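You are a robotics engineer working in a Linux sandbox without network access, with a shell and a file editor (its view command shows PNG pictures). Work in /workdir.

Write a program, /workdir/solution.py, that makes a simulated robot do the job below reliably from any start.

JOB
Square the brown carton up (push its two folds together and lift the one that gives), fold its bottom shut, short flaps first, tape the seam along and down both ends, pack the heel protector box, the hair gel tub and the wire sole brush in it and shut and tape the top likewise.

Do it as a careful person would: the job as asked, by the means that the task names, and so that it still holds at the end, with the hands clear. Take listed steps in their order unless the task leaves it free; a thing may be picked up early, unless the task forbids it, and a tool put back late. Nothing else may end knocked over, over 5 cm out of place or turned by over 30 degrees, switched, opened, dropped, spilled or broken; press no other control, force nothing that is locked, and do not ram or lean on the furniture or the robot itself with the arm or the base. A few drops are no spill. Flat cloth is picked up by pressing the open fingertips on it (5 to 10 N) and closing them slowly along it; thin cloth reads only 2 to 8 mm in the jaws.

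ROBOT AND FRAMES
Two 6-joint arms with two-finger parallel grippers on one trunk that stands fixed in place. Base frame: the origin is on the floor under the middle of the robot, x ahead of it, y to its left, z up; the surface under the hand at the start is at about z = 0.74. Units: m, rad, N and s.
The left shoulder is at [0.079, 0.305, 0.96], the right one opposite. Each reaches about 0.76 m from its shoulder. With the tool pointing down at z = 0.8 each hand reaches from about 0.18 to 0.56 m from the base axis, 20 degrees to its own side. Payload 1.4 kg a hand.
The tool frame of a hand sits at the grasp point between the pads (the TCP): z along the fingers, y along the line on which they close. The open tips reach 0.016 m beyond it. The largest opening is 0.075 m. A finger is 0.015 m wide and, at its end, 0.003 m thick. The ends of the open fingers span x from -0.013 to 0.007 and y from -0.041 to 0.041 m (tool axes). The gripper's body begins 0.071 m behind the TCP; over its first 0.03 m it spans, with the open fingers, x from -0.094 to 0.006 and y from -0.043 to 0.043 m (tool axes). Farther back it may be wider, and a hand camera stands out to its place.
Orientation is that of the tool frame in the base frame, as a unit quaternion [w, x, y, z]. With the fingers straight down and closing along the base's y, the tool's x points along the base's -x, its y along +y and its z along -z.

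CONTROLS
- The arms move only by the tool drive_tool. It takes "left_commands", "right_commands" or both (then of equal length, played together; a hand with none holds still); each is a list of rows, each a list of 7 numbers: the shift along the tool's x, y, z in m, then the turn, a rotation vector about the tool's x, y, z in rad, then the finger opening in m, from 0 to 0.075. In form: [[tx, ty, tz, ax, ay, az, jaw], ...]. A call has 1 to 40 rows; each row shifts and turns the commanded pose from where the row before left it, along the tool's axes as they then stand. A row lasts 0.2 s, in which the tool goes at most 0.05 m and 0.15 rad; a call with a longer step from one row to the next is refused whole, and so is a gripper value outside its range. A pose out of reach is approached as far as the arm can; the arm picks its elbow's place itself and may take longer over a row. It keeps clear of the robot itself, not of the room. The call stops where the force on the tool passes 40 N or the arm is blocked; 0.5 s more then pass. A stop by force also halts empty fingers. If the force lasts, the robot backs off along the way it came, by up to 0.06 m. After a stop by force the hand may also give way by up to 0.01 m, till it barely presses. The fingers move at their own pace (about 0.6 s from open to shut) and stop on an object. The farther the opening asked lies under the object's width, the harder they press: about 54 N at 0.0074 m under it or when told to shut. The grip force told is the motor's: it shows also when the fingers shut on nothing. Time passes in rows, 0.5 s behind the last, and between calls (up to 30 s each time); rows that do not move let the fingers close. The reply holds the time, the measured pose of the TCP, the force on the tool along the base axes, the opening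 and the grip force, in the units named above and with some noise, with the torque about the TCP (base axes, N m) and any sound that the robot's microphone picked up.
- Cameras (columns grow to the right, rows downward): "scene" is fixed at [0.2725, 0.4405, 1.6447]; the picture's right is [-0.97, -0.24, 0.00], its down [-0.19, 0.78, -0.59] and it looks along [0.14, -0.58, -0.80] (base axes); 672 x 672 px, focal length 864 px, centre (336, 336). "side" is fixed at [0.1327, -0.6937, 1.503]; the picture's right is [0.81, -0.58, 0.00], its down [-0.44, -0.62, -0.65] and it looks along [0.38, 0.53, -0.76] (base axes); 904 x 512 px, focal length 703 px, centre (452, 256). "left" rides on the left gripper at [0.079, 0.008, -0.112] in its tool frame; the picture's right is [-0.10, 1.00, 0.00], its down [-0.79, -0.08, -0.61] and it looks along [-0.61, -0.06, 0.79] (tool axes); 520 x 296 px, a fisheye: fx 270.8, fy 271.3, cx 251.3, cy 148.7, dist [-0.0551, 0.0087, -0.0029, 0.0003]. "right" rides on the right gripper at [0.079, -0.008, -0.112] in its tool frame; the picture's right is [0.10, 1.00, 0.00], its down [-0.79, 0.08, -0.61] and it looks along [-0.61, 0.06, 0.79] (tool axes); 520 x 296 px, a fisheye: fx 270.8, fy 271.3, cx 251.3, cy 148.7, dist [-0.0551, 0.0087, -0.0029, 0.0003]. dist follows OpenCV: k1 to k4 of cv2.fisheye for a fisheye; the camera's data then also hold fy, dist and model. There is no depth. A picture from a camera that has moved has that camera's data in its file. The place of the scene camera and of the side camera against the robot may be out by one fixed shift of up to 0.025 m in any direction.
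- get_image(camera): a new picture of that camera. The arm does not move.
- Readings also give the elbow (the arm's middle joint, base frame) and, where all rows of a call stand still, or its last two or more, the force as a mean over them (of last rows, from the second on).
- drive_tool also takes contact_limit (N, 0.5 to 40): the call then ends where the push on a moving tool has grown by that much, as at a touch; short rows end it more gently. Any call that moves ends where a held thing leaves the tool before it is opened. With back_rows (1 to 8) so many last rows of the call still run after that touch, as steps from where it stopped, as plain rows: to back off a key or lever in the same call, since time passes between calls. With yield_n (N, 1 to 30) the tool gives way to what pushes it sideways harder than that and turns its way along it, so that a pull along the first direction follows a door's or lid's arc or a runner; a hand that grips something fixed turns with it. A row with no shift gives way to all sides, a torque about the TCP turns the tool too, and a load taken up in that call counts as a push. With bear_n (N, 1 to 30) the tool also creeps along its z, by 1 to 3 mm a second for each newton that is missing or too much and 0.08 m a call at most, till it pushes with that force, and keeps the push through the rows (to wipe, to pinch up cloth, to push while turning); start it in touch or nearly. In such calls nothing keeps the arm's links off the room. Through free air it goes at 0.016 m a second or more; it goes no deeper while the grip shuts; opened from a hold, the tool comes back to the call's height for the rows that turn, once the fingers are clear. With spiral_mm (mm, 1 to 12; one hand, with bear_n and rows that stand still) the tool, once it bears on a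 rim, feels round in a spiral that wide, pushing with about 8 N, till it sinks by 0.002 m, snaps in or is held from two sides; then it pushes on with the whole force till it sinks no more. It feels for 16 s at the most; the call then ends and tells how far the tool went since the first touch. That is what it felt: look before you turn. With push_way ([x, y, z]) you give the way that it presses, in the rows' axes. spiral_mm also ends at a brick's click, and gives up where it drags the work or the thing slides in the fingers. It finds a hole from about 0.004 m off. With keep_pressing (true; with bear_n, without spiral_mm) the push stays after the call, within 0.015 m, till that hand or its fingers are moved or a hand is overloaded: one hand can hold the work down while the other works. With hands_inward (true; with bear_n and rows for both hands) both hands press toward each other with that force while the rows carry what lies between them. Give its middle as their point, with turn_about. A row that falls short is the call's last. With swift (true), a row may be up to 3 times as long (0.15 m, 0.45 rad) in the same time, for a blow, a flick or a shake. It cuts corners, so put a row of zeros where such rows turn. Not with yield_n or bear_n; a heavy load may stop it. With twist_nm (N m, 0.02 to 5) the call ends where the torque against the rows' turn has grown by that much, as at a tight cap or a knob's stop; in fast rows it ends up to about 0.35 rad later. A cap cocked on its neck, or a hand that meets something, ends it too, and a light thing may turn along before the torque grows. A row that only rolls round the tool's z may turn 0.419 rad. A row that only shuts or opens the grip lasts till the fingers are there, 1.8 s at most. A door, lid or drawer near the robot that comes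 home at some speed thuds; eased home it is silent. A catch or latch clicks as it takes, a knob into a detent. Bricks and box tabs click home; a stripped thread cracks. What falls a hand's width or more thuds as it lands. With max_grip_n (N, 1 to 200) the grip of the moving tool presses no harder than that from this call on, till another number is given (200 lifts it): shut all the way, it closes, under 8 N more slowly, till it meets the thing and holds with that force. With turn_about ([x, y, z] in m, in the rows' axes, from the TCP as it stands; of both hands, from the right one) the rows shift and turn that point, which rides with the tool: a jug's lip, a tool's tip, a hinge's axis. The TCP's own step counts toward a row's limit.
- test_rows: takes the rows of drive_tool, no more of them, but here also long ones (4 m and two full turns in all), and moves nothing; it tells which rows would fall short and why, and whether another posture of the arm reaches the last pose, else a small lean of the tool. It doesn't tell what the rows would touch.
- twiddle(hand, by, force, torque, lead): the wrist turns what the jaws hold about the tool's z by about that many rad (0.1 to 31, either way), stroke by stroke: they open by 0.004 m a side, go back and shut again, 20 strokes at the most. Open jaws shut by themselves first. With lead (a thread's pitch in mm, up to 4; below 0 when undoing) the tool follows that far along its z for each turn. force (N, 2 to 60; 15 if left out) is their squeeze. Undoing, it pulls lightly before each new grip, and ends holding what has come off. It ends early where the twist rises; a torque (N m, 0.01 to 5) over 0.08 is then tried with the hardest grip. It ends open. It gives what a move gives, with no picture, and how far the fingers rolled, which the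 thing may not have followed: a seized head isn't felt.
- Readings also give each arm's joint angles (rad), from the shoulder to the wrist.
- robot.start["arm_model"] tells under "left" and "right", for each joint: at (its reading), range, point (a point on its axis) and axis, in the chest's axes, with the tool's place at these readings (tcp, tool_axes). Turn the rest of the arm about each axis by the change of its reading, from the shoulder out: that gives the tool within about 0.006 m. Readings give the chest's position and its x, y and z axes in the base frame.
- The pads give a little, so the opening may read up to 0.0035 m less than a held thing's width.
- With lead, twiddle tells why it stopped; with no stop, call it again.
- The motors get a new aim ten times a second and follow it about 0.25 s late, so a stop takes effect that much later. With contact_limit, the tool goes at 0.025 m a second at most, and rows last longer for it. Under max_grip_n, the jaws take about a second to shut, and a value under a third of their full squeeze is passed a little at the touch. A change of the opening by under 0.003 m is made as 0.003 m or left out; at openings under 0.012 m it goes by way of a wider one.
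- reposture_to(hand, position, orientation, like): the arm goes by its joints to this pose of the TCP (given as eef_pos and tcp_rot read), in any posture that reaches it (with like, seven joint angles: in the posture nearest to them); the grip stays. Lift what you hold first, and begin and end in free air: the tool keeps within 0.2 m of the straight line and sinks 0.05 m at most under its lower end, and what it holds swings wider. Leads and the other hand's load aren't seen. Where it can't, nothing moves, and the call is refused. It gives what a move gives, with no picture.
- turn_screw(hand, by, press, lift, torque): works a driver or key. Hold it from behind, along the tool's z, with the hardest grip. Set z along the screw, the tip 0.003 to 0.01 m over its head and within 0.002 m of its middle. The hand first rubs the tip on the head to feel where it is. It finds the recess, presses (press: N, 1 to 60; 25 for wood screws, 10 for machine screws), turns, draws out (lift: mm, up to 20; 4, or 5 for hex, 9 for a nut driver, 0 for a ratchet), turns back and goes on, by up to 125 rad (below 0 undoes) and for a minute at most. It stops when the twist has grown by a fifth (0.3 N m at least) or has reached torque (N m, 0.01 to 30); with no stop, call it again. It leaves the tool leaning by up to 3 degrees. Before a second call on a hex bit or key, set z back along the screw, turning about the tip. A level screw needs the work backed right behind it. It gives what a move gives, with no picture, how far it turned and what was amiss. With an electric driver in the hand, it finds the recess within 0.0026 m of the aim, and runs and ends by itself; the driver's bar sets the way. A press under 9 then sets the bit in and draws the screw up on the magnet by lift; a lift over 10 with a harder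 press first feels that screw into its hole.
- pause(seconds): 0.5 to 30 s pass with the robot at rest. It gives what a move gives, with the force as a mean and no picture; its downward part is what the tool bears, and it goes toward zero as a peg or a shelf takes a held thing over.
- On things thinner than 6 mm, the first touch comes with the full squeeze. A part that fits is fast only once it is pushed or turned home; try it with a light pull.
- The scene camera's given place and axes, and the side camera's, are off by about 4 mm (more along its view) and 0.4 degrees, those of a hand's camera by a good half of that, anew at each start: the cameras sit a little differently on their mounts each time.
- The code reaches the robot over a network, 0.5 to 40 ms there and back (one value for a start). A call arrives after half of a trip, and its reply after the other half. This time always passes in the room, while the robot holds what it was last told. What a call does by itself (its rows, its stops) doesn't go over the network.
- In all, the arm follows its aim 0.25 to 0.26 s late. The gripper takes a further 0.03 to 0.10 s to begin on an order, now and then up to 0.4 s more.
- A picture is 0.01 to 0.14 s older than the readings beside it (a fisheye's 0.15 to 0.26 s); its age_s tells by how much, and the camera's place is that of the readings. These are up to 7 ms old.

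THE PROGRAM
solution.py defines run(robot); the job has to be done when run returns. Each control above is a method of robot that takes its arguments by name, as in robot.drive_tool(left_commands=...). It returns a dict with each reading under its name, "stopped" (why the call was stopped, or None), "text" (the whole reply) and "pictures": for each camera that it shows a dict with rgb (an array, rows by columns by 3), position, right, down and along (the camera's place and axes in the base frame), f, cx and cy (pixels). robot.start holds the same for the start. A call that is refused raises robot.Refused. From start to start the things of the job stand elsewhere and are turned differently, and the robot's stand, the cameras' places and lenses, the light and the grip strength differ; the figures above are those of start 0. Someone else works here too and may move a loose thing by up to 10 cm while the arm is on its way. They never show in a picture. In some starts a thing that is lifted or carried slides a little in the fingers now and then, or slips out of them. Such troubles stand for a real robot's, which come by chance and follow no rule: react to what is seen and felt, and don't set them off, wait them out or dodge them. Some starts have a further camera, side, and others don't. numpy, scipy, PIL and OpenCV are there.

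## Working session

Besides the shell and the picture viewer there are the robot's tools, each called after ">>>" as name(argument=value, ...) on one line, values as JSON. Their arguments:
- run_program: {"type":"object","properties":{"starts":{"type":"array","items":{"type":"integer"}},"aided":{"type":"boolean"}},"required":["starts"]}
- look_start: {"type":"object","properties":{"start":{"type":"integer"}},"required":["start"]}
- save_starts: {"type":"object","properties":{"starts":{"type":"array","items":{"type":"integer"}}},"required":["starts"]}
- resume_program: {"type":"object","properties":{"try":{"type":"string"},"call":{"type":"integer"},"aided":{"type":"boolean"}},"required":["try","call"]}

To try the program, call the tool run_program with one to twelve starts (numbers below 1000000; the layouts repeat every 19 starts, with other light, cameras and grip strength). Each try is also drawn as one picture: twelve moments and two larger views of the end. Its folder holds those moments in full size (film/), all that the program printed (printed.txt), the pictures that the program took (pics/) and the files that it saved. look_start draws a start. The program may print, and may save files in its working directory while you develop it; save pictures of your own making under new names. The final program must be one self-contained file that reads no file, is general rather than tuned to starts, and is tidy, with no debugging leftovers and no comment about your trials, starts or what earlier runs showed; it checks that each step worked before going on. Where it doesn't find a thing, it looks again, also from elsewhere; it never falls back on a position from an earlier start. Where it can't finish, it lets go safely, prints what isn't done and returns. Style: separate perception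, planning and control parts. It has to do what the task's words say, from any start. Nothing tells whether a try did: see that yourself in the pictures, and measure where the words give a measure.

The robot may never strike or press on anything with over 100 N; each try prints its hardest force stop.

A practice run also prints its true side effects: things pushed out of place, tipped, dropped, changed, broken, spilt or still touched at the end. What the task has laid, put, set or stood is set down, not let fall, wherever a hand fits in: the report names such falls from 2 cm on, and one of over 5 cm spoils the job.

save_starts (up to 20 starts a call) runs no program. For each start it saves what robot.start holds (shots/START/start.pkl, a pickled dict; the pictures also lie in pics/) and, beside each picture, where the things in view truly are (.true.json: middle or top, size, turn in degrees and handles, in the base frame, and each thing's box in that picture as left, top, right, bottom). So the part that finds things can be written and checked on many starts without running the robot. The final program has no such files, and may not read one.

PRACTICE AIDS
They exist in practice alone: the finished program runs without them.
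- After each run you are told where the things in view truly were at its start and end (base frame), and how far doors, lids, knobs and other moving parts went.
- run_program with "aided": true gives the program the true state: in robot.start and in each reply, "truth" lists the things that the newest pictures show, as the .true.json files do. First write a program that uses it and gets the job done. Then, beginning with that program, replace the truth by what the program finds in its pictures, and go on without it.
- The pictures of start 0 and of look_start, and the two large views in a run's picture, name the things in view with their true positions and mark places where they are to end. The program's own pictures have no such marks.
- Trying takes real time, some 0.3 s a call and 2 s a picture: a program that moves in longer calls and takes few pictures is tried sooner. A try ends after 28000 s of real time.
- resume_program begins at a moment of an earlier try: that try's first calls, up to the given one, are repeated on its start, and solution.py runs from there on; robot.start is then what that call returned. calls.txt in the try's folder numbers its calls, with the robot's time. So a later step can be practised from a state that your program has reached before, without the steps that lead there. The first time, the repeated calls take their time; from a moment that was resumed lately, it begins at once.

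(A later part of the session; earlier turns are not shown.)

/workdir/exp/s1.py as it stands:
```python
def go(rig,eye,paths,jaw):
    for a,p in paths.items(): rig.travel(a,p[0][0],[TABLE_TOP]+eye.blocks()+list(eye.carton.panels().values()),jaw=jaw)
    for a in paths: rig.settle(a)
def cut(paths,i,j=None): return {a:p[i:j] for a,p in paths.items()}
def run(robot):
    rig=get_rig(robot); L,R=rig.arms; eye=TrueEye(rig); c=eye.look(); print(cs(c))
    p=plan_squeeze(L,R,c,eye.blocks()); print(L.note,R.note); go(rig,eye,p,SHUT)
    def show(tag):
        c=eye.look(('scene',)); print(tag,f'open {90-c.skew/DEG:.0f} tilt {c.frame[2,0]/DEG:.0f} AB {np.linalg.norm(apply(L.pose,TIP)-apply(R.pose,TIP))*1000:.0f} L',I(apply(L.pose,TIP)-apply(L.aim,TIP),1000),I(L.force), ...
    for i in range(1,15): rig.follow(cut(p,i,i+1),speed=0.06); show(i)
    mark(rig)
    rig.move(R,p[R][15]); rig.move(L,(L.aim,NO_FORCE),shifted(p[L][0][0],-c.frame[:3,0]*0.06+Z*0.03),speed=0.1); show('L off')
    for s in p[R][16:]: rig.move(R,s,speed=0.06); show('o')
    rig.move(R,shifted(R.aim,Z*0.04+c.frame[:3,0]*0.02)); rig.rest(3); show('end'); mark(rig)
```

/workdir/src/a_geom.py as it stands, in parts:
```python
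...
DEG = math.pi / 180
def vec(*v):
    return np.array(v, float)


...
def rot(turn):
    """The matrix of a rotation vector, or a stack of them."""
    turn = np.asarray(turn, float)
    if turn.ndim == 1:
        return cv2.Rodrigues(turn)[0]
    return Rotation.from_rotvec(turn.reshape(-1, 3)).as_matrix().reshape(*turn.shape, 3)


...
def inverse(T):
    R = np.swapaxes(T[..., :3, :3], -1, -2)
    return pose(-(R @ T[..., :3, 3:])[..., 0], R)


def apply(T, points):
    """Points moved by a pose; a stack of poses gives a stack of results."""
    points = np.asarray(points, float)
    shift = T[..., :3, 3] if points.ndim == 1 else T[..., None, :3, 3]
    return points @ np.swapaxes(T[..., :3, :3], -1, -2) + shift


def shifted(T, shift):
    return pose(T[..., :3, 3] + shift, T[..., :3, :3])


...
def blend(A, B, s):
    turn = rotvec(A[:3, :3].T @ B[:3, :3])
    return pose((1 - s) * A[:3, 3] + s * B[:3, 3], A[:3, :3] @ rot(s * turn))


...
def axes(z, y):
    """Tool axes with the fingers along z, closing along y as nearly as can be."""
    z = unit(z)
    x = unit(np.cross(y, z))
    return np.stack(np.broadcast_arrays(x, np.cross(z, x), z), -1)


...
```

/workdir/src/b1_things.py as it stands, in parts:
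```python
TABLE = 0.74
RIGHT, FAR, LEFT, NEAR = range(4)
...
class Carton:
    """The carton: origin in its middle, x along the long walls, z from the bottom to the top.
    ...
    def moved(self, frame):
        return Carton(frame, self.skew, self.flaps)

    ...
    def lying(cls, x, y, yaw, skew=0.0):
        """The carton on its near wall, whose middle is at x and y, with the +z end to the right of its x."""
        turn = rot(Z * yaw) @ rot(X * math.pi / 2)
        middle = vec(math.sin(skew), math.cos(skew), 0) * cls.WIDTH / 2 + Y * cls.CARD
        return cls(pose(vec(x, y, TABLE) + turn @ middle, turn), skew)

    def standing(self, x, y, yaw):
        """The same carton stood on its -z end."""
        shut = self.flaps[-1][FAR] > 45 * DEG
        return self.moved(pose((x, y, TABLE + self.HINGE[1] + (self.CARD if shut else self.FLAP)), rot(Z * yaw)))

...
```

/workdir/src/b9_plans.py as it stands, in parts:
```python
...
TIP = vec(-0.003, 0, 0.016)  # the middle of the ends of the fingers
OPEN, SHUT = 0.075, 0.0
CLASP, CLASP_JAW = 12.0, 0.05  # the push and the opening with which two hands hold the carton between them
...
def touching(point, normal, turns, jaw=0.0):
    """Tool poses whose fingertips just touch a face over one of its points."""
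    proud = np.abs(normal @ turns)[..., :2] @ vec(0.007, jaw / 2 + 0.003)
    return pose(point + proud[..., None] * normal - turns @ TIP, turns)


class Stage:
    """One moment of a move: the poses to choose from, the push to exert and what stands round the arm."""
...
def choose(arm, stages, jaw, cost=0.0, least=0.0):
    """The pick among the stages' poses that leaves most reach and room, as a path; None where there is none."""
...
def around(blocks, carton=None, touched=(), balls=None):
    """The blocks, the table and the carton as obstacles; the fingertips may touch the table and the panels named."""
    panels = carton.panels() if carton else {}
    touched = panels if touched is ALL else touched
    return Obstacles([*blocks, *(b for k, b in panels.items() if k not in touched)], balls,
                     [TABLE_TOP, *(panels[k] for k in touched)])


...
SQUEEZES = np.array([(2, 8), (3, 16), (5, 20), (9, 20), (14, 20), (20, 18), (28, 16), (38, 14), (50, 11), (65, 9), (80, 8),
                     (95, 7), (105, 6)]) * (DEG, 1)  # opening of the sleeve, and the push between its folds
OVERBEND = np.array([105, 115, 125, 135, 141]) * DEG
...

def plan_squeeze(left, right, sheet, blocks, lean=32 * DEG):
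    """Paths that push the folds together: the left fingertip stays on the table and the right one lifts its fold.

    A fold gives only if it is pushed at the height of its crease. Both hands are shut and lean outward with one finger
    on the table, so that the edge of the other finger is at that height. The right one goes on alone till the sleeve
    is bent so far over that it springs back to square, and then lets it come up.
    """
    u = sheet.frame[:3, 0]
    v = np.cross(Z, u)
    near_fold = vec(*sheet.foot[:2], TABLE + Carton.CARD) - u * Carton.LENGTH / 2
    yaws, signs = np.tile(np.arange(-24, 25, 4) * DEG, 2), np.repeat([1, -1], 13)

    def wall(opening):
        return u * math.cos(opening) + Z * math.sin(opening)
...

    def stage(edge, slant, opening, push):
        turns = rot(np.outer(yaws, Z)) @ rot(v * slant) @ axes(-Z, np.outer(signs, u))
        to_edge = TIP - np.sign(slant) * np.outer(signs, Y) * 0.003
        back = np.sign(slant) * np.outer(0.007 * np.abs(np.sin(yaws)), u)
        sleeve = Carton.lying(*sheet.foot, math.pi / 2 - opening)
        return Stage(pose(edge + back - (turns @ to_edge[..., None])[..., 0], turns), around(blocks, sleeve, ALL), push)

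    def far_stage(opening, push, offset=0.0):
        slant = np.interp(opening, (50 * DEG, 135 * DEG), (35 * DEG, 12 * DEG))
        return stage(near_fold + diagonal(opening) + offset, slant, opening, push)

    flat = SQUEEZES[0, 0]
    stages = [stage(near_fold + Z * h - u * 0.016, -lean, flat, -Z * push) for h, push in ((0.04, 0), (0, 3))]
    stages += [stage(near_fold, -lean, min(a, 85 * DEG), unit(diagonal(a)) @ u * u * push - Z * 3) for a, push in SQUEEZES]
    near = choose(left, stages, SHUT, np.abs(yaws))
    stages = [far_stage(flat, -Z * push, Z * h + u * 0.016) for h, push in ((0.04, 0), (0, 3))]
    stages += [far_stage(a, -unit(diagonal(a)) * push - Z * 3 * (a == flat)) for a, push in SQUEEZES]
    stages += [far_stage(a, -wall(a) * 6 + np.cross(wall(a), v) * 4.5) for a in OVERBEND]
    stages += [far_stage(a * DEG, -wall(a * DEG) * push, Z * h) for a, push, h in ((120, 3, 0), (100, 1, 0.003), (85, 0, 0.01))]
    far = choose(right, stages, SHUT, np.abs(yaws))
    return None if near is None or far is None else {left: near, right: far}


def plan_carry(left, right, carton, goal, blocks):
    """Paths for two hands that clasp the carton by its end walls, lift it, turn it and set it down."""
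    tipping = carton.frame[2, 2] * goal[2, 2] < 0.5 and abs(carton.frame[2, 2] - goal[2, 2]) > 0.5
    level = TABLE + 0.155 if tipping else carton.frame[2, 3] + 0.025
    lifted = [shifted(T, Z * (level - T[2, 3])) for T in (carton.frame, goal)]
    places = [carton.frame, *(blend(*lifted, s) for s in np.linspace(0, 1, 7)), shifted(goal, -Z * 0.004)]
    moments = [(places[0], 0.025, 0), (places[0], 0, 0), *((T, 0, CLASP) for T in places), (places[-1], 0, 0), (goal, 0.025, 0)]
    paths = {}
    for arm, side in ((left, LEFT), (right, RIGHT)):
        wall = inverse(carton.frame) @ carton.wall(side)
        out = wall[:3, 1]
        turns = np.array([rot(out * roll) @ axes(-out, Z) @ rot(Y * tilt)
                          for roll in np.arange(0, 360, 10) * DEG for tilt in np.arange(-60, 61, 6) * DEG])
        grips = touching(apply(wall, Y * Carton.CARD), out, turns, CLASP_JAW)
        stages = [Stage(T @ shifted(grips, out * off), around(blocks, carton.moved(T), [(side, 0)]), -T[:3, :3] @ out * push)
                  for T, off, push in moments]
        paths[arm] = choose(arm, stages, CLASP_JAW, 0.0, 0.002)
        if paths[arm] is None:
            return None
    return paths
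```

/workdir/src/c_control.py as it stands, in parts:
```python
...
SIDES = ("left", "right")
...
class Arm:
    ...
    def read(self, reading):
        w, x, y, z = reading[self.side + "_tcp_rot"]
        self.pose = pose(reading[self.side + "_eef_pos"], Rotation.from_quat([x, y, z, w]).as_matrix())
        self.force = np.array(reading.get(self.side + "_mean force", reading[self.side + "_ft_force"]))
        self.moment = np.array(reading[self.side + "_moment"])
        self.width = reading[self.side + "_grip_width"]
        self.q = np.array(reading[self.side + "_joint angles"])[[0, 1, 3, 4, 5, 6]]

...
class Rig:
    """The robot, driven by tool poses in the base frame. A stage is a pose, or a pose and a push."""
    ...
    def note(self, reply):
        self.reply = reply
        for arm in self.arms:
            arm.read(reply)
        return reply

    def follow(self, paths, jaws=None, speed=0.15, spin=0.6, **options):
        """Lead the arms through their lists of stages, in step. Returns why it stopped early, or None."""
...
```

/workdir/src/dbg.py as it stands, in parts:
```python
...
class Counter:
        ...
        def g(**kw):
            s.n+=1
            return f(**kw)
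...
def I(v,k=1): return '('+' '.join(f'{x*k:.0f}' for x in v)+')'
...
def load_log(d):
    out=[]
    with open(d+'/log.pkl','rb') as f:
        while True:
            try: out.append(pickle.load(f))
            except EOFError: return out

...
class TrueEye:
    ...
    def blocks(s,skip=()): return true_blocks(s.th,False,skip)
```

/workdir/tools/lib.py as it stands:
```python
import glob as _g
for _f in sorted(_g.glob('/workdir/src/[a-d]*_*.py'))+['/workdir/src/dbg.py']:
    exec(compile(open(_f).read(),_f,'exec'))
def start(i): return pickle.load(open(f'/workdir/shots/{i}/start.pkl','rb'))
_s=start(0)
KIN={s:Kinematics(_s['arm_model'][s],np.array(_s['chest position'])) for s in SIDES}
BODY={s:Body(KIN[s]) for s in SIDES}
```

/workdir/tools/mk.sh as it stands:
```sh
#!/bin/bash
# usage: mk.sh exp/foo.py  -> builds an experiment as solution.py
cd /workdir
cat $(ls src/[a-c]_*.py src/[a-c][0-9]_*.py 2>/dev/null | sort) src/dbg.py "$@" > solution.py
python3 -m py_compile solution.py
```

```bash
cd /workdir; cat > tmp/t.py <<'E'
exec(open('/workdir/tools/lib.py').read())
u=rot(Z*-99*DEG); 
for d,n in (('runs/047_start0',22),('runs/046_start0',16)):
    lg=load_log(d)
    for e in lg[:n]:
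        s=f"{e['t']:5.1f} "
        for k in SIDES:
            a=e[k]; P=a['pose']; A=a['aim']
            s+=f"| tip{I(u.T@(apply(P,TIP)-vec(.423,-.209,.74)),1000)} z{I(u.T@P[:3,2],100)} x{I(u.T@P[:3,0],100)} aimz{I(u.T@A[:3,2],100)} F{I(u.T@a['F'])} "
        w=e['truth'].get('brown carton left wall')
        if apply(e['left']['pose'],TIP)[2]<0.76: print(s)
    print()
E
python3 tmp/t.py; cat runs/046_start0/printed.txt | cut -c1-150
```

```text
 34.2 | tip(-123 -2 6) z(52 -1 -86) x(-1 -100 1) aimz(53 -0 -85) F(-1 -2 4) | tip(252 -1 1) z(-55 5 -83) x(-7 -100 -1) aimz(-57 4 -82) F(-2 -3 3) 
 35.9 | tip(-103 -0 8) z(54 -1 -84) x(-1 -100 1) aimz(53 -0 -85) F(-11 -6 4) | tip(227 -6 2) z(-59 3 -80) x(-8 -100 1) aimz(-57 4 -82) F(8 -0 1) 
 37.2 | tip(-100 -1 9) z(55 -1 -84) x(-1 -100 1) aimz(53 -0 -85) F(-19 -9 5) | tip(224 -5 8) z(-60 4 -80) x(-8 -100 2) aimz(-57 4 -82) F(16 2 -2) 
 38.2 | tip(-98 -1 11) z(55 -1 -83) x(-1 -100 0) aimz(53 -0 -85) F(-17 6 2) | tip(223 -5 13) z(-60 4 -80) x(-8 -100 2) aimz(-57 4 -82) F(21 2 -2) 
 39.1 | tip(-98 -1 11) z(55 -1 -83) x(-1 -100 0) aimz(53 -0 -85) F(-12 14 2) | tip(223 -6 21) z(-60 3 -80) x(-8 -100 2) aimz(-57 4 -82) F(18 -0 0) 
 39.9 | tip(-98 -1 10) z(55 -1 -83) x(-1 -100 0) aimz(53 -0 -85) F(-17 5 3) | tip(221 -5 31) z(-59 4 -80) x(-8 -100 1) aimz(-57 4 -82) F(19 0 -0) 
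 40.6 | tip(-99 -1 9) z(55 -1 -84) x(-1 -100 0) aimz(53 -0 -85) F(-22 -10 5) | tip(221 -4 43) z(-59 3 -81) x(-7 -100 1) aimz(-57 4 -82) F(17 0 1) 
 41.5 | tip(-100 -1 9) z(55 -1 -84) x(-1 -100 0) aimz(53 -0 -85) F(-16 -3 3) | tip(218 -4 58) z(-57 4 -82) x(-8 -100 1) aimz(-57 4 -82) F(17 1 1) 
 42.5 | tip(-101 -0 9) z(54 -1 -84) x(-1 -100 1) aimz(53 -0 -85) F(-11 3 3) | tip(214 -2 76) z(-55 5 -84) x(-7 -100 -1) aimz(-57 4 -82) F(18 2 2) 
 43.4 | tip(-102 -0 8) z(54 -0 -84) x(0 -100 1) aimz(53 -0 -85) F(-12 -4 6) | tip(210 2 92) z(-51 7 -86) x(-6 -100 -4) aimz(-57 4 -82) F(16 -0 4) 
 44.6 | tip(-103 0 8) z(54 -1 -84) x(1 -100 1) aimz(53 -0 -85) F(-6 3 3) | tip(203 11 111) z(-37 10 -92) x(-7 -99 -8) aimz(-51 4 -86) F(20 5 6) 
 45.7 | tip(-105 0 8) z(53 -1 -85) x(1 -100 2) aimz(53 -0 -85) F(-8 3 5) | tip(194 25 124) z(-22 15 -96) x(-6 -99 -14) aimz(-45 3 -89) F(22 1 9) 
 47.0 | tip(-112 1 7) z(52 -1 -86) x(2 -100 3) aimz(53 -0 -85) F(-8 -3 5) | tip(180 47 134) z(-8 23 -97) x(-7 -97 -23) aimz(-39 3 -92) F(21 1 9) 
 47.9 | tip(-112 1 7) z(52 -1 -86) x(2 -100 3) aimz(53 -0 -85) F(-10 -7 6) | tip(174 64 140) z(2 29 -96) x(-8 -95 -29) aimz(-34 3 -94) F(23 4 9) 
 49.7 | tip(-112 1 7) z(52 -1 -86) x(2 -100 3) aimz(53 -0 -85) F(-9 -2 5) | tip(178 62 132) z(4 28 -96) x(-7 -96 -28) aimz(-34 3 -94) F(23 -1 7) 

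 34.6 | tip(-100 -3 8) z(51 -1 -86) x(-2 -100 0) aimz(50 -0 -87) F(-9 -5 3) | tip(230 -4 2) z(-59 1 -81) x(-1 -100 0) aimz(-57 0 -82) F(9 0 3) 
 35.9 | tip(-96 -3 9) z(52 -1 -85) x(-1 -100 1) aimz(50 -0 -87) F(-16 -2 3) | tip(227 -4 7) z(-60 0 -80) x(-1 -100 1) aimz(-57 0 -82) F(15 -2 -1) 
 37.2 | tip(-93 -3 10) z(53 -1 -85) x(-2 -100 1) aimz(50 -0 -87) F(-25 -5 4) | tip(224 -3 14) z(-60 0 -80) x(-1 -100 1) aimz(-57 0 -82) F(26 2 -2) 
 38.0 | tip(-93 -3 10) z(53 -1 -85) x(-2 -100 1) aimz(50 -0 -87) F(-20 2 4) | tip(224 -4 21) z(-60 0 -80) x(-1 -100 1) aimz(-57 0 -82) F(23 -2 0) 
 38.8 | tip(-93 -3 10) z(53 -1 -85) x(-2 -100 0) aimz(50 -0 -87) F(-21 4 4) | tip(223 -5 32) z(-60 -0 -80) x(-1 -100 1) aimz(-57 0 -82) F(28 4 -1) 
 46.3 | tip(-106 1 8) z(51 0 -86) x(-2 -100 -2) aimz(51 0 -86) F(1 2 2) | tip(235 -1 3) z(-58 0 -81) x(-1 -100 0) aimz(-58 0 -81) F(0 -1 -0) 
 48.2 | tip(-99 -1 10) z(52 -1 -86) x(-2 -100 1) aimz(50 -0 -87) F(-9 12 4) | tip(227 -3 12) z(-60 -0 -80) x(-2 -100 2) aimz(-57 0 -82) F(18 2 -1) 
 49.7 | tip(-95 -2 11) z(52 -1 -85) x(-2 -100 0) aimz(50 -0 -87) F(-18 16 3) | tip(224 -3 17) z(-61 -0 -79) x(-2 -100 2) aimz(-57 0 -82) F(25 1 1) 
 50.4 | tip(-95 -2 10) z(53 -1 -85) x(-2 -100 -0) aimz(50 -0 -87) F(-21 6 5) | tip(223 -5 24) z(-61 -0 -79) x(-2 -100 2) aimz(-57 0 -82) F(23 0 1) 
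 51.1 | tip(-96 -2 10) z(53 -1 -85) x(-2 -100 -0) aimz(50 -0 -87) F(-21 1 5) | tip(220 -5 36) z(-61 -1 -79) x(-1 -100 3) aimz(-57 0 -82) F(24 0 2) 

resume at [29.3     0.442  -0.0823  0.7983  0.3765 -0.4562  0.7949] nearest 0.00024494897427829084
30 0.0 z (5 -4) w 0.0 [2.0, 2.0, 2.0, 2.0] after 2.0 (424 -207) -99
  <stops so far: 1, the hardest at 40 N | stopped in row 10 (left hand): the force on the tool passed its limit at 40 N (the readings are from after t
none (0.35, 0.0055, 0.0055) (0.25, 0.0305, 0.0305)
none (0.35, 0.0055, 0.0055) (0.25, 0.034, 0.034)
  <stops so far: 1, the hardest at 40 N>  <stops so far: 1, the hardest at 40 N>  <stops so far: 2, the hardest at 40 N | stopped in row 9 (left hand)
  <stops so far: 2, the hardest at 40 N>  <stops so far: 2, the hardest at 40 N>  <stops so far: 2, the hardest at 40 N>  <stops so far: 2, the hardes
  <stops so far: 2, the hardest at 40 N>   flat 2.0
none (0.55, -0.0038, -0.0038) (0.27, 0.0305, 0.0305)
  <stops so far: 2, the hardest at 40 N>  <stops so far: 2, the hardest at 40 N>  <stops so far: 2, the hardest at 40 N>  <stops so far: 2, the hardes
  <stops so far: 2, the hardest at 40 N>   flat 2.0
  <stops so far: 2, the hardest at 40 N>  <stops so far: 2, the hardest at 40 N>  <stops so far: 2, the hardest at 40 N>  <stops so far: 2, the hardes
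  <stops so far: 2, the hardest at 40 N>   flat 2.0
```

```bash
cd /workdir; for r in 044 045 046; do echo $r; sed 's/  <[^>]*>//g' runs/${r}_start0/printed.txt | cut -c1-150; done
```

```text
044
resume at [29.3     0.442  -0.0823  0.7983  0.3765 -0.4562  0.7949] nearest 0.00024494897427829084
(-8 -49 -87) (-99 16 0) (17 -3 -98) (-97 16 -17)
045
resume at [29.3     0.442  -0.0823  0.7983  0.3765 -0.4562  0.7949] nearest 0.00024494897427829084
30 0.009 z (6 1) w 0.0094 [2.0, 4.5, 8.0, 14.7] after 2.0 (423 -205) -100
30 0.012 z (8 2) w 0.0125 [2.0, 2.8, 5.0, 10.1] after 2.0 (422 -207) -100
30 0.006 z (6 -1) w 0.0047 [4.7, 8.2, 12.0, 17.8] after 4.3 (423 -203) -100
   flat 2.0
30 0.015 z (6 4) w 0.0137 [2.0, 2.0, 2.0, 2.0] after 2.1 (422 -222) -101
Traceback (most recent call last):
  File "solution.py", line 1004, in run
    rig.follow(cut(p,0,1),{L:SHUT,R:g},speed=0.1); rig.settle(L); rig.settle(R)
               ~~~^^^^^^^
  File "solution.py", line 997, in cut
    def cut(paths,i,j=None): return {a:p[i:j] for a,p in paths.items()}
                                                         ^^^^^^^^^^^
AttributeError: 'NoneType' object has no attribute 'items'
046
resume at [29.3     0.442  -0.0823  0.7983  0.3765 -0.4562  0.7949] nearest 0.00024494897427829084
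30 0.0 z (5 -4) w 0.0 [2.0, 2.0, 2.0, 2.0] after 2.0 (424 -207) -99
30 0.004 z (0 0) w 0.0039 [4.5, 6.7, 9.6, 15.5] after 2.1 (425 -205) -100
none (0.35, 0.0055, 0.0055) (0.25, 0.0305, 0.0305)
none (0.35, 0.0055, 0.0055) (0.25, 0.034, 0.034)
38 0.006 z (0 0) w 0.0059 [3.6, 6.3, 10.1, 15.1] after 2.4 (427 -203) -99
38 0.0 z (7 -4) w 0.0 [5.5, 8.8, 13.2, 18.4] after 4.7 (428 -199) -100
   flat 2.0
none (0.55, -0.0038, -0.0038) (0.27, 0.0305, 0.0305)
30 0.007 z (5 -1) w 0.0055 [3.1, 5.4, 10.1, 16.0] after 2.9 (429 -197) -98
   flat 2.0
26 0.004 z (5 -2) w 0.0035 [4.4, 7.3, 11.3, 16.0] after 4.4 (429 -193) -98
   flat 2.0
```

```bash
cd /workdir; python3 - <<'E'
s=open('src/b9_plans.py').read()
s=s.replace("def plan_squeeze(left, right, sheet, blocks, lean=32 * DEG):","def plan_squeeze(left, right, sheet, blocks, gauge, lean):")
s=s.replace('''Both hands are shut and lean outward with one finger
    on the table, so that the edge of the other finger is at that height. The right one goes on alone till the sleeve
    is bent so far over that it springs back to square, and then lets it come up.''','''Both hands lean outward with one finger on the table,
    so that the edge of the other finger is at that height; gauge is the opening of the right hand for this. The right
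    one goes on alone till the sleeve is bent so far over that it springs back to square, and then lets it come up.''')
s=s.replace("def stage(edge, slant, opening, push):","def stage(edge, slant, jaw, opening, push):")
s=s.replace("np.outer(signs, Y) * 0.003\n","np.outer(signs, Y) * (jaw / 2 + 0.003)\n")
s=s.replace("offset, slant, opening, push)","offset, slant, gauge, opening, push)").replace("-lean, flat,","-lean, SHUT, flat,").replace("-lean, min(a","-lean, SHUT, min(a")
s=s.replace("far = choose(right, stages, SHUT,","far = choose(right, stages, gauge,")
open('src/b9_plans.py','w').write(s)
s=open('exp/s1.py').read()
s=s.replace("eye.blocks()); print(L.note,R.note); go(rig,eye,p,SHUT)","eye.blocks(),0.005,33*DEG); print(L.note,R.note); rig.follow({},{L:SHUT,R:0.005}); go(rig,eye,p,None)")
s=s.replace("show(i)\n","show(i)\n    if eye.carton.skew>60*DEG: return\n")
open('exp/s1.py','w').write(s)
E
tools/mk.sh exp/s1.py
```

```text
(no output)
```

>>> resume_program(try="043_start0", call=19, aided=true)

```text
start 0: the program ran to its end; ended at 66 s after 56 calls; force stops 0; side effects: none; picture: runs/048_start0/film.png
truly, at the start (base frame, m): brown carton middle [0.43, -0.27, 0.742], turned -58.0 degrees; heel protector box middle [0.326, 0.103, 0.764], turned -165.0 degrees; brown carton inside top [0.394, -0.292, 0.808], turned -58.0 degrees; hair gel tub middle [0.406, 0.044, 0.766], turned -168.0 degrees; wire sole brush middle [0.383, -0.042, 0.761], turned -171.0 degrees; brown carton front bottom flap middle [0.361, -0.312, 0.742], turned to 0.0 degrees (shut 90.0, open 0.0); brown carton left bottom flap middle [0.346, -0.28, 0.748], turned to 0.0 degrees (shut 90.0, open 0.0); brown carton back bottom flap middle [0.429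, -0.423, 0.75], turned to 0.0 degrees (shut 90.0, open 0.0); brown carton left wall middle [0.412, -0.24, 0.748], turned to 2.0 degrees (shut 90.0, open 0.0); brown carton back wall middle [0.498, -0.381, 0.75], turned to 178.0 degrees (shut 90.0, open 0.0); brown carton left top flap middle [0.478, -0.199, 0.748], turned to 0.0 degrees (shut 90.0, open 0.0); brown carton front top flap middle [0.499, -0.227, 0.742], turned to 0.0 degrees (shut 90.0, open 0.0); brown carton back top flap middle [0.567, -0.338, 0.75], turned to 0.0 degrees (shut 90.0, open 0.0); red tape gun middle [0.46, -0.673, 0.769], turned 5.0 degrees; goods board middle [0.366, 0.038, 0.744], turned -168.0 degrees; carton leaflet middle [0.785, -0.317, 0.873], turned -107.0 degrees
truly, at the end (base frame, m): brown carton middle [0.417, -0.226, 0.742], turned -102.0 degrees; heel protector box middle [0.326, 0.103, 0.764], turned -165.0 degrees; brown carton inside top [0.375, -0.217, 0.808], turned -102.0 degrees; hair gel tub middle [0.406, 0.044, 0.766], turned -168.0 degrees; wire sole brush middle [0.383, -0.042, 0.761], turned -171.0 degrees; brown carton left wall middle [0.437, -0.131, 0.809], turned to 85.3 degrees (shut 90.0, open 0.0); brown carton right wall middle [0.394, -0.331, 0.808], turned to 85.3 degrees (shut 90.0, open 0.0); brown carton back wall middle [0.414, -0.236, 0.875], turned to 94.7 degrees (shut 90.0, open 0.0); brown carton left bottom flap middle [0.361, -0.115, 0.809], turned to 0.0 degrees (shut 90.0, open 0.0); goods board middle [0.366, 0.038, 0.744], turned -168.0 degrees; brown carton left top flap middle [0.513, -0.149, 0.809], turned to 1.2 degrees (shut 90.0, open 0.0); brown carton right top flap middle [0.47, -0.347, 0.808], turned to -0.0 degrees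 (shut 90.0, open 0.0); brown carton back top flap middle [0.494, -0.253, 0.875], turned to 0.0 degrees (shut 90.0, open 0.0); brown carton right bottom flap middle [0.318, -0.314, 0.808], turned to -0.1 degrees (shut 90.0, open 0.0); brown carton back bottom flap middle [0.335, -0.219, 0.875], turned to 0.5 degrees (shut 90.0, open 0.0); brown carton front bottom flap middle [0.337, -0.209, 0.742], turned to 0.0 degrees (shut 90.0, open 0.0)
truly, parts that move: brown carton front bottom flap turns from 90 (shut) to 0 (open) degrees: 0 at the start, 0 to 0 on the way, 0 at the end; brown carton left bottom flap turns from 90 (shut) to 0 (open) degrees: 0 at the start, 0 to 0 on the way, 0 at the end; brown carton back bottom flap turns from 90 (shut) to 0 (open) degrees: 0 at the start, 0 to 0.6 on the way, 0.5 at the end; brown carton left wall turns from 90 (shut) to 0 (open) degrees: 2 at the start, 2 to 135 on the way, 85.3 at the end; brown carton back wall turns from 90 (shut) to 0 (open) degrees: 178 at the start, 45 to 178 on the way, 94.7 at the end; brown carton left top flap turns from 90 (shut) to 0 (open) degrees: 0 at the start, 0 to 4 on the way, 1.2 at the end; brown carton front top flap turns from 90 (shut) to 0 (open) degrees: 0 at the start, 0 to 0.1 on the way, 0.1 at the end; brown carton back top flap turns from 90 (shut) to 0 (open) degrees: 0 at the start, 0 to 0 on the way, 0 at the end
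resume at [29.3     0.442  -0.0823  0.7983  0.3765 -0.4562  0.7949] nearest 0.00024494897427829084
c(412 -273 746) yaw-99 z(-99 16 -1) sk88 +(-0 1 0 0) -(0 0 0 0)
(0.45, 0.0045, 0.0052) (0.32, 0.0306, 0.0306)
1 open 2 tilt -0 AB 379 L (-2 5 4) (-2 2 4) R (1 -5 -1) (-0 -0 4) (423 -209) -99
2 open 2 tilt -0 AB 334 L (-3 -2 6) (-6 11 3) R (-1 2 -1) (-2 -8 3) (424 -206) -100
3 open 3 tilt -0 AB 328 L (-4 -5 8) (10 12 2) R (-1 5 -1) (-2 -16 -2) (424 -205) -100
4 open 5 tilt -0 AB 324 L (-4 -6 8) (4 18 2) R (-1 6 0) (-3 -20 -0) (424 -205) -100
5 open 9 tilt -0 AB 324 L (-4 -6 8) (2 20 4) R (-3 6 1) (-4 -18 -0) (423 -205) -100
6 open 15 tilt -0 AB 322 L (-4 -6 8) (-0 20 3) R (-4 7 1) (-4 -18 0) (423 -205) -100
7 open 22 tilt -0 AB 319 L (-4 -5 8) (4 13 3) R (-6 9 4) (-7 -13 5) (422 -205) -101
8 open 30 tilt -0 AB 315 L (-3 -4 7) (-8 22 4) R (-6 8 4) (-2 -16 4) (422 -205) -101
9 open 43 tilt -0 AB 305 L (-3 -4 8) (13 4 1) R (-5 11 7) (1 -14 4) (422 -205) -101
10 open 56 tilt -0 AB 292 L (-2 -3 7) (6 7 3) R (-4 13 7) (0 -8 4) (422 -206) -101
11 open 76 tilt -1 AB 265 L (-2 -2 6) (5 4 4) R (-1 24 8) (1 -4 3) (422 -206) -101
12 open 89 tilt -1 AB 242 L (-2 -2 6) (-4 9 4) R (0 21 3) (2 -3 3) (422 -207) -101
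13 open 98 tilt -1 AB 224 L (-2 -2 6) (12 1 1) R (-1 8 1) (5 -8 3) (422 -207) -101
14 open 114 tilt -3 AB 210 L (-2 -1 6) (1 3 3) R (-4 -1 -3) (-1 -3 2) (416 -225) -102
MARK  t 49.8 call 54
L off open 112 tilt 0 AB 255 L (1 -1 -0) (6 -3 -1) R (-4 0 -4) (-1 -1 4) (416 -225) -102
o open 124 tilt 0 AB 231 L (1 -1 -1) (1 -1 0) R (-1 1 -8) (3 -1 3) (417 -225) -102
o open 133 tilt 0 AB 212 L (1 -1 -1) (3 -1 -0) R (-4 -1 -10) (-3 -0 3) (417 -225) -102
o open 135 tilt 0 AB 207 L (1 -1 -1) (4 -2 -1) R (-4 -14 1) (-5 -3 8) (417 -225) -102
o open 135 tilt 0 AB 206 L (1 -1 -1) (4 -2 -0) R (-7 -21 10) (-6 -5 14) (417 -225) -102
o open 127 tilt 0 AB 227 L (1 -1 -1) (1 -0 -0) R (-2 -5 -6) (-1 0 1) (416 -226) -102
o open 107 tilt 0 AB 269 L (1 -1 -1) (2 -1 0) R (-3 -2 -4) (-0 0 -2) (416 -226) -102
o open 87 tilt -0 AB 302 L (1 -1 -1) (2 -2 -0) R (-0 0 0) (-1 1 1) (417 -226) -102
end open 85 tilt -0 AB 331 L (1 -1 -0) (2 -1 -1) R (-1 1 -4) (0 0 -1) (417 -226) -102
MARK  t 65.5 call 75
```

```bash
cd /workdir; python3 - <<'E'
s=open('src/b9_plans.py').read()
s=s.replace("(95, 7), (105, 6)])","(92, 6), (102, 3)])")
a=s.index("def plan_carry")
s=s[:a]+'''def plan_carry(left, right, carton, goal, blocks):
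    """Paths for two hands that clasp the carton by its end walls, lift it, turn it and set it down.

    The fingertips of a hand lie across their wall, a little toward the corners that squeeze the sleeve open.
    """
    tipping = abs(carton.frame[2, 2] - goal[2, 2]) > 0.5
    level = TABLE + 0.155 if tipping else carton.frame[2, 3] + 0.025
    lifted = [shifted(T, Z * (level - T[2, 3])) for T in (carton.frame, goal)]
    places = [carton.frame, *(blend(*lifted, s) for s in np.linspace(0, 1, 7)), shifted(goal, -Z * 0.004)]
    moments = [(places[0], 0.025, 0), (places[0], 0, 0), *((T, 0, CLASP) for T in places), (places[-1], 0, 0), (goal, 0.025, 0)]
    paths = {}
    for arm, side in ((left, LEFT), (right, RIGHT)):
        wall = inverse(carton.frame) @ carton.wall(side)
        out = wall[:3, 1]
        turns = np.array([rot(out * roll) @ axes(-out, Z) @ rot(Y * tilt)
                          for roll in np.arange(0, 360, 10) * DEG for tilt in np.arange(-60, 61, 6) * DEG])
        bias = Y * 0.008 * np.sign(carton.skew * out[0])
        grips = touching(apply(wall, Y * Carton.CARD) + bias, out, turns, CLASP_JAW)
        stages = [Stage(T @ shifted(grips, out * off), around(blocks, carton.moved(T), [(side, 0)]), -T[:3, :3] @ out * push)
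                  for T, off, push in moments]
        paths[arm] = choose(arm, stages, CLASP_JAW, np.abs(turns[:, 2, 1]), 0.002)
        if paths[arm] is None:
            return None
    return paths
'''
open('src/b9_plans.py','w').write(s)
E
cat > tmp/t.py <<'E'
exec(open('/workdir/tools/lib.py').read())
import time
class Rb: start=start(15)
rig=Rig(Rb); L,R=rig.arms
def tr(c,g):
    L.note=R.note=None
    p=plan_carry(L,R,c,g.frame,[])
    if p is None: return '   -   '+('L' if L.note is None or L.note[1]<0.002 or L.note[0]<.05 else 'R')+' '*13
    ac=lambda a: abs(p[a][1][0][:3,1]@c.frame[:3,2])
    return f'{L.note[0]:.2f} {R.note[0]:.2f} {min(L.note[1],R.note[1])*1000:2.0f} {ac(L):.1f} {ac(R):.1f} '
t=time.time()
print('stand up')
for y0 in (-90,-102,-112):
  for x,y in ((0.42,-0.22),(0.42,-0.16)):
    c=Carton.lying(x,y,y0*DEG,4*DEG)
    print(y0,x,y,'|'.join(tr(c,c.standing(0.42,y,y1*DEG)) for y1 in (-120,-110,-100,-90,-75,-52)))
print('carry')
for y0 in (-120,-110,-100,-90):
  for x,y in ((0.42,-0.22),(0.42,-0.16)):
    c=c.standing(x,y,y0*DEG)
    print(y0,x,y,'|'.join(tr(c,c.standing(0.40,y,y1*DEG)) for y1 in (-80,-65,-52)))
print(time.time()-t)
E
python3 tmp/t.py
```

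```text
stand up
-90 0.42 -0.22    -   L             |0.12 0.19 19 0.0 0.3 |   -   R             |   -   R             |   -   R             |   -   R             
-90 0.42 -0.16    -   L             |   -   L             |0.11 0.21 20 0.3 0.3 |   -   R             |   -   R             |   -   R             
-102 0.42 -0.22    -   L             |0.25 0.21 19 0.0 0.3 |   -   R             |   -   R             |   -   R             |   -   R             
-102 0.42 -0.16    -   L             |0.23 0.30 19 0.0 0.5 |0.24 0.13 16 0.3 0.3 |   -   R             |   -   R             |   -   R             
-112 0.42 -0.22    -   L             |0.30 0.09 19 0.0 0.5 |   -   R             |   -   R             |   -   R             |   -   R             
-112 0.42 -0.16    -   L             |0.31 0.17 19 0.0 0.6 |0.28 0.05  5 0.2 0.5 |   -   R             |   -   R             |   -   R             
carry
-120 0.42 -0.22 0.33 0.33 20 0.3 0.2 |0.33 0.22 16 0.3 0.3 |0.33 0.05 14 0.3 0.8 
-120 0.42 -0.16 0.13 0.17 22 0.3 0.0 |0.13 0.17 22 0.3 0.3 |0.13 0.08 16 0.3 0.3 
-110 0.42 -0.22 0.33 0.33 20 0.0 0.2 |0.33 0.22 16 0.0 0.3 |0.33 0.20 13 0.0 0.8 
-110 0.42 -0.16 0.34 0.29 23 0.0 0.0 |0.34 0.30 19 0.0 0.3 |0.34 0.10 16 0.0 0.3 
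-100 0.42 -0.22 0.33 0.33 20 0.0 0.2 |0.33 0.22 16 0.0 0.3 |0.33 0.38 13 0.0 0.8 
-100 0.42 -0.16 0.40 0.29 23 0.0 0.0 |0.40 0.30 19 0.0 0.3 |0.32 0.32 14 0.0 0.8 
-90 0.42 -0.22 0.53 0.33 20 0.0 0.2 |0.63 0.22 16 0.0 0.3 |0.43 0.38 13 0.0 0.8 
-90 0.42 -0.16 0.37 0.29 23 0.0 0.0 |0.40 0.30 19 0.0 0.3 |0.31 0.43 14 0.0 0.8 
7.346370697021484
```

```bash
cd /workdir; ls -t exp | head -20; for f in f2 f3 f4 g1; do echo "## $f"; cat exp/$f.py; done | cut -c1-330
```

```text
s1.py
s2.py
p1.py
h1.py
gun.py
close.py
f4.py
f3.py
f2.py
f1.py
t2.py
t3.py
t1.py
g2.py
g1.py
e2.py
e3.py
e1.py
## f2
def run(robot):
    rig=get_rig(robot); L,R=rig.arms
    th=see(rig); c=true_carton(th); B=true_blocks(th)
    def at(side,a,arm,F=0,out=0.0):
        k=np.clip((a-60)/70,0,1)
        Fl=c.flap(side,-1,a*DEG); n=c.wall(side)[:3,1]; lean=(20-10*k)*DEG
        near=unit(np.cross(Z,c.frame[:3,0]))*-1
        z=unit(-Z*math.cos(lean)-n*math.sin(lean)-near*0.2)
        Rm=axes(z,-c.frame[:3,0])
        return (tip_pose(apply(Fl,[0,0.0036+0.003+out,0.052-0.008*k])+near*0.015,Rm),-Fl[:3,1]*F)
    sides={L:2,R:0}
    for a in (R,L): rig.travel(a,at(sides[a],0,a,out=0.02)[0],B,jaw=SHUT)
    for g in (45,90,120,140):
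        rig.follow({a:[at(sides[a],x,a,5 if (a is R or x>60) else 0) for x in (g-20,g-10,g)] for a in (L,R)},speed=0.06); st(rig,f'f{g}')
    print('apart',apart(L.balls(L.pose),R.balls(R.pose)))
    rig.follow({a:[at(sides[a],x,a) for x in np.arange(140,20,-15)]+[shifted(at(sides[a],30,a)[0],Z*0.04)] for a in (L,R)},speed=0.1); st(rig,'free',[])
    th=see(rig); c=true_carton(th); B=true_blocks(th); st(rig,'seen',[])
    mark(rig)
    u=c.frame[:3,0]; fwd=np.cross(Z,u)
    def lg(side,a,arm,F=0,out=0.0):
        s=1 if arm is L else -1
        Fl=c.flap(side,-1,a*DEG)
        z=unit(-Z+u*s*math.tan(22*DEG)+fwd*0.25)
        return (tip_pose(apply(Fl,[0,0.0036+0.008*math.cos(a*DEG)+out,0.05])-u*s*0.03,axes(z,-u)),-Fl[:3,1]*F)
    sides={L:3,R:1}
    for a in (R,L): rig.travel(a,lg(sides[a],0,a,out=0.025)[0],B,jaw=SHUT)
    rig.follow({a:[lg(sides[a],0,a)] for a in (L,R)},speed=0.06)
    for g in (30,60,90):
        rig.follow({a:[lg(sides[a],x,a,min(8,3+x/8)) for x in (g-20,g-10,g)] for a in (L,R)},speed=0.06); st(rig,f'l{g}')
    print('apart',apart(L.balls(L.pose),R.balls(R.pose)))
    snap(rig,'long','side','scene')
    rig.follow({a:[lg(sides[a],x,a) for x in np.arange(90,0,-15)]+[shifted(lg(sides[a],15,a)[0],Z*0.04)] for a in (L,R)},speed=0.1); see(rig); st(rig,'free',[])
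    mark(rig)
## f3
def run(robot):
    rig=get_rig(robot); L,R=rig.arms
    th=see(rig); c=true_carton(th); B=true_blocks(th)
    def lean_axes(c,side,lean,pitch=0.25):
        u=c.frame[:3,0]; fwd=np.cross(Z,u); n=u*(1 if side==0 else -1)
        return axes(unit(-Z-n*math.tan(lean)+fwd*pitch),-u)
    sides={L:2,R:0}
    def corner(side,skew,out=0,F=0):
        cc=Carton(c.frame,skew*DEG); W=cc.wall(side)
        ends=[apply(W,[s*0.048,0.0036+0.003+out,-0.025]) for s in (1,-1)]
        ref=Carton(c.frame,-0.3); k=int(np.argmax([np.linalg.norm(apply(ref.wall(side),[s*0.048,0,0])-c.frame[:3,3]) for s in (1,-1)]))
        return (tip_pose(ends[k],lean_axes(c,side,30*DEG)),-W[:3,1]*F)
    s0=c.skew/DEG
    for a in (R,L): rig.travel(a,corner(sides[a],s0,0.025)[0],B,jaw=SHUT)
    rig.follow({a:[corner(sides[a],s0)] for a in (L,R)},speed=0.06); st(rig,'touch')
    rig.follow({a:[corner(sides[a],s,0,3) for s in (0,15)] for a in (L,R)},speed=0.04); st(rig,'squared')
    rig.follow({a:[corner(sides[a],-4,0.02)] for a in (L,R)},speed=0.05); th=see(rig); st(rig,'free'); c=true_carton(th); B=true_blocks(th)
    def at(side,a,F=0,out=0.0):
        k=np.clip((a-60)/70,0,1)
        Fl=c.flap(side,-1,a*DEG); near=-np.cross(Z,c.frame[:3,0])
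        return (tip_pose(apply(Fl,[0,0.0036+0.003+out,0.052-0.008*k])+near*0.01,lean_axes(c,side,(20-10*k)*DEG,0.3)),-Fl[:3,1]*F)
    for a in (R,L): rig.travel(a,at(sides[a],0,out=0.02)[0],B,jaw=SHUT)
    mark(rig)
    for g in (30,60,90,120,140):
        rig.follow({a:[at(sides[a],x,min(6,2+x/10)) for x in (g-20,g-10,g)] for a in (L,R)},speed=0.06); st(rig,f'f{g}')
    print('apart',apart(L.balls(L.pose),R.balls(R.pose)))
    rig.follow({a:[at(sides[a],x) for x in np.arange(140,40,-15)]+[shifted(at(sides[a],50)[0],Z*0.03)] for a in (L,R)},speed=0.1)
    th=see(rig); st(rig,'seen',[])
    mark(rig); snap(rig,'short','side')
## f4
def run(robot):
    rig=get_rig(robot); L,R=rig.arms
    th=see(rig); c=true_carton(th); B=true_blocks(th)
    u=c.frame[:3,0]; fwd=np.cross(Z,u)
    def lg(side,a,arm,F=0,out=0.0):
        s=1 if arm is L else -1
        Fl=c.flap(side,-1,a*DEG)
        z=unit(-Z+u*s*math.tan(25*DEG)+fwd*0.3)
        return (tip_pose(apply(Fl,[0,0.0036+0.008*math.cos(a*DEG)+out,0.05])-u*s*0.02,axes(z,-u)),-Fl[:3,1]*F)
    sides={L:3,R:1}
    for a in (R,L): rig.travel(a,lg(sides[a],0,a,out=0.025)[0],B,jaw=SHUT)
    rig.follow({a:[lg(sides[a],0,a)] for a in (L,R)},speed=0.06)
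    for g in (30,60,90):
        rig.follow({a:[lg(sides[a],x,a,min(8,3+x/8)) for x in (g-20,g-10,g)] for a in (L,R)},speed=0.06); st(rig,f'l{g}')
    print('apart',apart(L.balls(L.pose),R.balls(R.pose)))
    snap(rig,'long','side','scene')
    rig.follow({a:[lg(sides[a],x,a) for x in np.arange(90,20,-15)]+[shifted(lg(sides[a],30,a)[0],Z*0.03)] for a in (L,R)},speed=0.1); see(rig); st(rig,'free',[])
    mark(rig)
## g1
def gun_frame(th):
    g=th['red tape gun']
    return pose(g['centre'],rot(Z*g['yaw']*DEG))
def run(robot):
    rig=get_rig(robot); L,R=rig.arms
    C=flat_frame(things(robot.start)); MEM['C']=C
    G=pose([0.48,-0.496,0.769],rot(Z*6*DEG))
    nat=pose([-0.062,-0.0177,0.0],hand()); rev=pose([-0.045,-0.0177,-0.002],hand(math.pi))
    up=lambda T,h: shifted(T,Z*h)
    rig.glide(R,up(G@nat,0.1)); rig.move(R,G@nat); rig.settle(R,G@nat); snap(rig,'nat','right')
    rig.grip(R,SHUT); st(rig,'grip',[R],['red tape gun']); print(R.width)
    G2=pose([0.47,-0.54,0.769],rot(Z*62*DEG))
    rig.move(R,up(G@nat,0.04)); rig.rest(); st(rig,'lift',[R],['red tape gun']); print(R.force,R.moment)
    rig.move(R,up(G2@nat,0.04),G2@nat); rig.grip(R,OPEN); st(rig,'put',[R],['red tape gun'])
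    G2=gun_frame(things(rig.reply)); print(R.kin.margin(G2@rev))
    rig.move(R,up(R.told,0.08)); rig.glide(R,up(G2@rev,0.08)); rig.move(R,G2@rev); rig.settle(R,G2@rev); snap(rig,'rev','right')
    rig.grip(R,SHUT); st(rig,'grip',[R],['red tape gun']); print(R.width)
    MEM['hold']=inverse(R.pose)@gun_frame(things(rig.reply))
    rig.move(R,up(R.told,0.12)); rig.rest(); st(rig,'lift',[R],['red tape gun']); print(R.force,R.moment)
    T=pose([0.47,-0.17,1.0],axes(X,Y)); print(T[:3,:3], R.kin.joints(T))
    rig.move(R,shifted(R.told,vec(-0.05,0,0.08)))
    rig.glide(R,T); rig.rest(); st(rig,'hang',[R],['red tape gun']); print(R.force,R.moment,R.width)
    mark(rig)
    snap(rig,'hang','scene','right','side')
```

```bash
cd /workdir; ls runs/035_start15 | head -20; grep -l plan_roll exp/*.py; cat exp/f1.py | head -5 | cut -c1-200; for r in 034 035; do cat runs/${r}_start15/printed.txt | cut -c1-220; done
```

```text
calls.txt
film
film.png
log.pkl
pics
printed.txt
s001_shut_scene.pkl
s001_shut_scene.png
s002_shut_left.pkl
s002_shut_left.png
solution.py
exp/close.py
def run(robot):
    rig=get_rig(robot); L,R=rig.arms
    rig.move(L,shifted(L.aim,vec(0.03,0,0.0)),shifted(L.aim,vec(0.03,0.03,0.06)),speed=0.05); rig.rest(1)
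    th=see(rig); c=true_carton(th); st(rig,'stand',[L]); B=true_blocks(th)
    def at(side,a,arm,F=0,out=0.0,rho=0.052):
resume at [199.8      0.3673  -0.0505   0.9071   0.4635  -0.0989   0.9405] nearest 0.0001999999999999849
roll 1 (0.4, -0.0105, -0.0075) press (0.55, 0.012, 0.0159)
[press] R(418 -186 924) lag(-11 -5 -3) F(-5 0 11) box(428 -116 854) yaw-66 up(0 -0 -100)|W 90 90|b 89 89 80 20|t -0 0 1 3  
[out] L(368 2 919) lag(1 -1 1) F(0 -1 2) box(429 -115 854) yaw-66 up(-0 -0 -100)|W 90 90|b 89 89 80 20|t -0 0 -1 4  
roll 1 (0.38, -0.0126, -0.0097) [in] L(444 -22 945) lag(0 2 -2) F(-5 5 -1) box(428 -116 854) yaw-66 up(-0 -0 -100)|W 90 90|b 89 89 82 20|t -0 0 -0 ?  
0.0028
MARK  t 221.2 call 105
[roll] L(436 -28 944) lag(1 0 2) F(5 -6 4) box(428 -118 854) yaw-63 up(-0 -0 -100)|W 87 87|b 89 89 83 31|t -0 0 0 ?  
[roll] L(426 -31 938) lag(0 0 4) F(1 -2 8) box(427 -117 854) yaw-63 up(0 -1 -100)|W 88 88|b 90 89 85 46|t -0 0 0 ?  
[roll] L(419 -35 929) lag(-0 -0 5) F(-1 2 7) box(428 -117 854) yaw-64 up(-0 -0 -100)|W 88 88|b 89 89 85 62|t -0 0 -1 ?  
[roll] L(416 -34 923) lag(1 2 9) F(-2 2 11) box(428 -117 854) yaw-64 up(1 0 -100)|W 89 89|b 90 90 90 73|t -0 0 -2 ?  
[letgo] box(426 -117 854) yaw-63 up(-0 -0 -100)|W 89 89|b 88 86 52 36|t -0 0 0 0  
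MARK  t 235.6 call 117
clamp (0.9, 0.0301, 0.0302)
[clamp] L(387 -52 938) lag(-10 9 -14) F(0 -1 3) box(430 -113 854) yaw-65 up(-0 -0 -100)|W 89 89|b 88 86 53 35|t -0 0 0 1  
[clamp] L(385 -51 927) lag(-12 11 -17) F(3 -2 8) box(436 -109 854) yaw-68 up(-0 -0 -100)|W 89 89|b 88 88 68 35|t -0 0 1 1  
[clamp] L(382 -52 928) lag(-15 9 -4) F(1 1 17) box(434 -110 854) yaw-67 up(0 0 -100)|W 89 89|b 88 87 65 35|t -0 0 2 1  
[clamp] L(372 -55 924) lag(-25 6 3) F(-2 4 21) box(425 -114 857) yaw-67 up(6 2 -100)|W 89 89|b 89 88 72 35|t -0 0 4 1  
MARK  t 247.3 call 124
resume at [235.6      0.3846  -0.0096   0.957    0.3811  -0.3406   0.9913] nearest 0.0003605551275464083
both (0.36, 0.0072, 0.0078) (42 -17 -89) both (0.6, 0.017, 0.017) (93 -17 -31) [b1] L(358 -87 944) lag(-3 -1 2) F(-2 -2 2) R(479 -136 962) lag(2 1 -1) F(8 5 2) box(426 -118 854) yaw-64 up(-0 -0 -100)|W 89 89|b 88 86 52 3
[b2] L(366 -87 940) lag(1 -2 2) F(-0 -2 2) R(471 -141 961) lag(1 -0 3) F(3 1 2) box(425 -118 854) yaw-65 up(0 0 -100)|W 89 89|b 88 87 61 44|t -0 0 0 0  
[b3] L(369 -83 935) lag(1 -0 2) F(-1 -1 3) R(464 -143 952) lag(2 1 1) F(0 -0 2) box(425 -118 854) yaw-65 up(-0 -0 -100)|W 89 89|b 88 88 69 55|t -0 0 0 0  
[b4] L(373 -83 931) lag(1 -2 4) F(-1 -1 4) R(457 -148 946) lag(0 -0 3) F(2 0 3) box(425 -118 854) yaw-65 up(-0 -0 -100)|W 89 89|b 89 88 74 64|t -0 0 0 0  
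[b5] L(376 -80 922) lag(2 1 1) F(-1 -1 6) R(453 -149 936) lag(0 -0 3) F(2 0 4) box(425 -118 854) yaw-65 up(-0 -0 -100)|W 89 89|b 89 89 85 75|t -0 0 1 0  
[b6] L(377 -79 919) lag(2 0 4) F(-0 -0 5) R(451 -150 924) lag(-0 -0 2) F(4 2 5) box(425 -119 854) yaw-65 up(-0 -0 -100)|W 89 89|b 90 90 88 86|t -0 0 1 -0  
MARK  t 254.1 call 136
[held] L(377 -78 918) lag(2 1 3) F(-0 0 4) R(450 -151 922) lag(-1 -1 -0) F(1 1 4) box(424 -119 854) yaw-65 up(0 0 -100)|W 89 89|b 90 90 90 88|t -0 0 1 -0  
[letgo] box(425 -118 854) yaw-65 up(-0 -0 -100)|W 89 89|b 87 87 53 52|t -0 0 0 1  
MARK  t 325.3 call 144
clamp (0.89, 0.0301, 0.0302)
[clamp] L(399 -62 954) lag(0 0 4) F(-0 -1 1) box(425 -118 854) yaw-65 up(-0 -0 -100)|W 89 89|b 87 87 53 52|t -0 0 0 1  
[clamp] L(403 -64 946) lag(5 -2 6) F(4 -4 5) box(424 -119 854) yaw-64 up(0 0 -100)|W 89 89|b 88 88 56 57|t -0 0 0 1  
[clamp] L(401 -65 939) lag(2 -3 6) F(-2 0 6) box(424 -119 854) yaw-64 up(0 0 -100)|W 89 89|b 88 88 67 71|t -0 0 0 1  
[clamp] L(400 -64 928) lag(2 -2 2) F(-4 2 6) box(424 -119 854) yaw-64 up(-0 -0 -100)|W 89 89|b 89 89 81 85|t -0 0 1 1  
[clamp] L(400 -64 924) lag(1 -2 3) F(-0 1 8) box(423 -118 854) yaw-64 up(-0 -0 -100)|W 89 89|b 90 90 88 90|t -0 0 1 1  
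[clamp] L(400 -63 923) lag(2 -1 5) F(-1 -1 13) box(423 -118 854) yaw-64 up(-0 -0 -100)|W 89 89|b 90 90 88 90|t -0 0 1 1  
MARK  t 343.0 call 163
```

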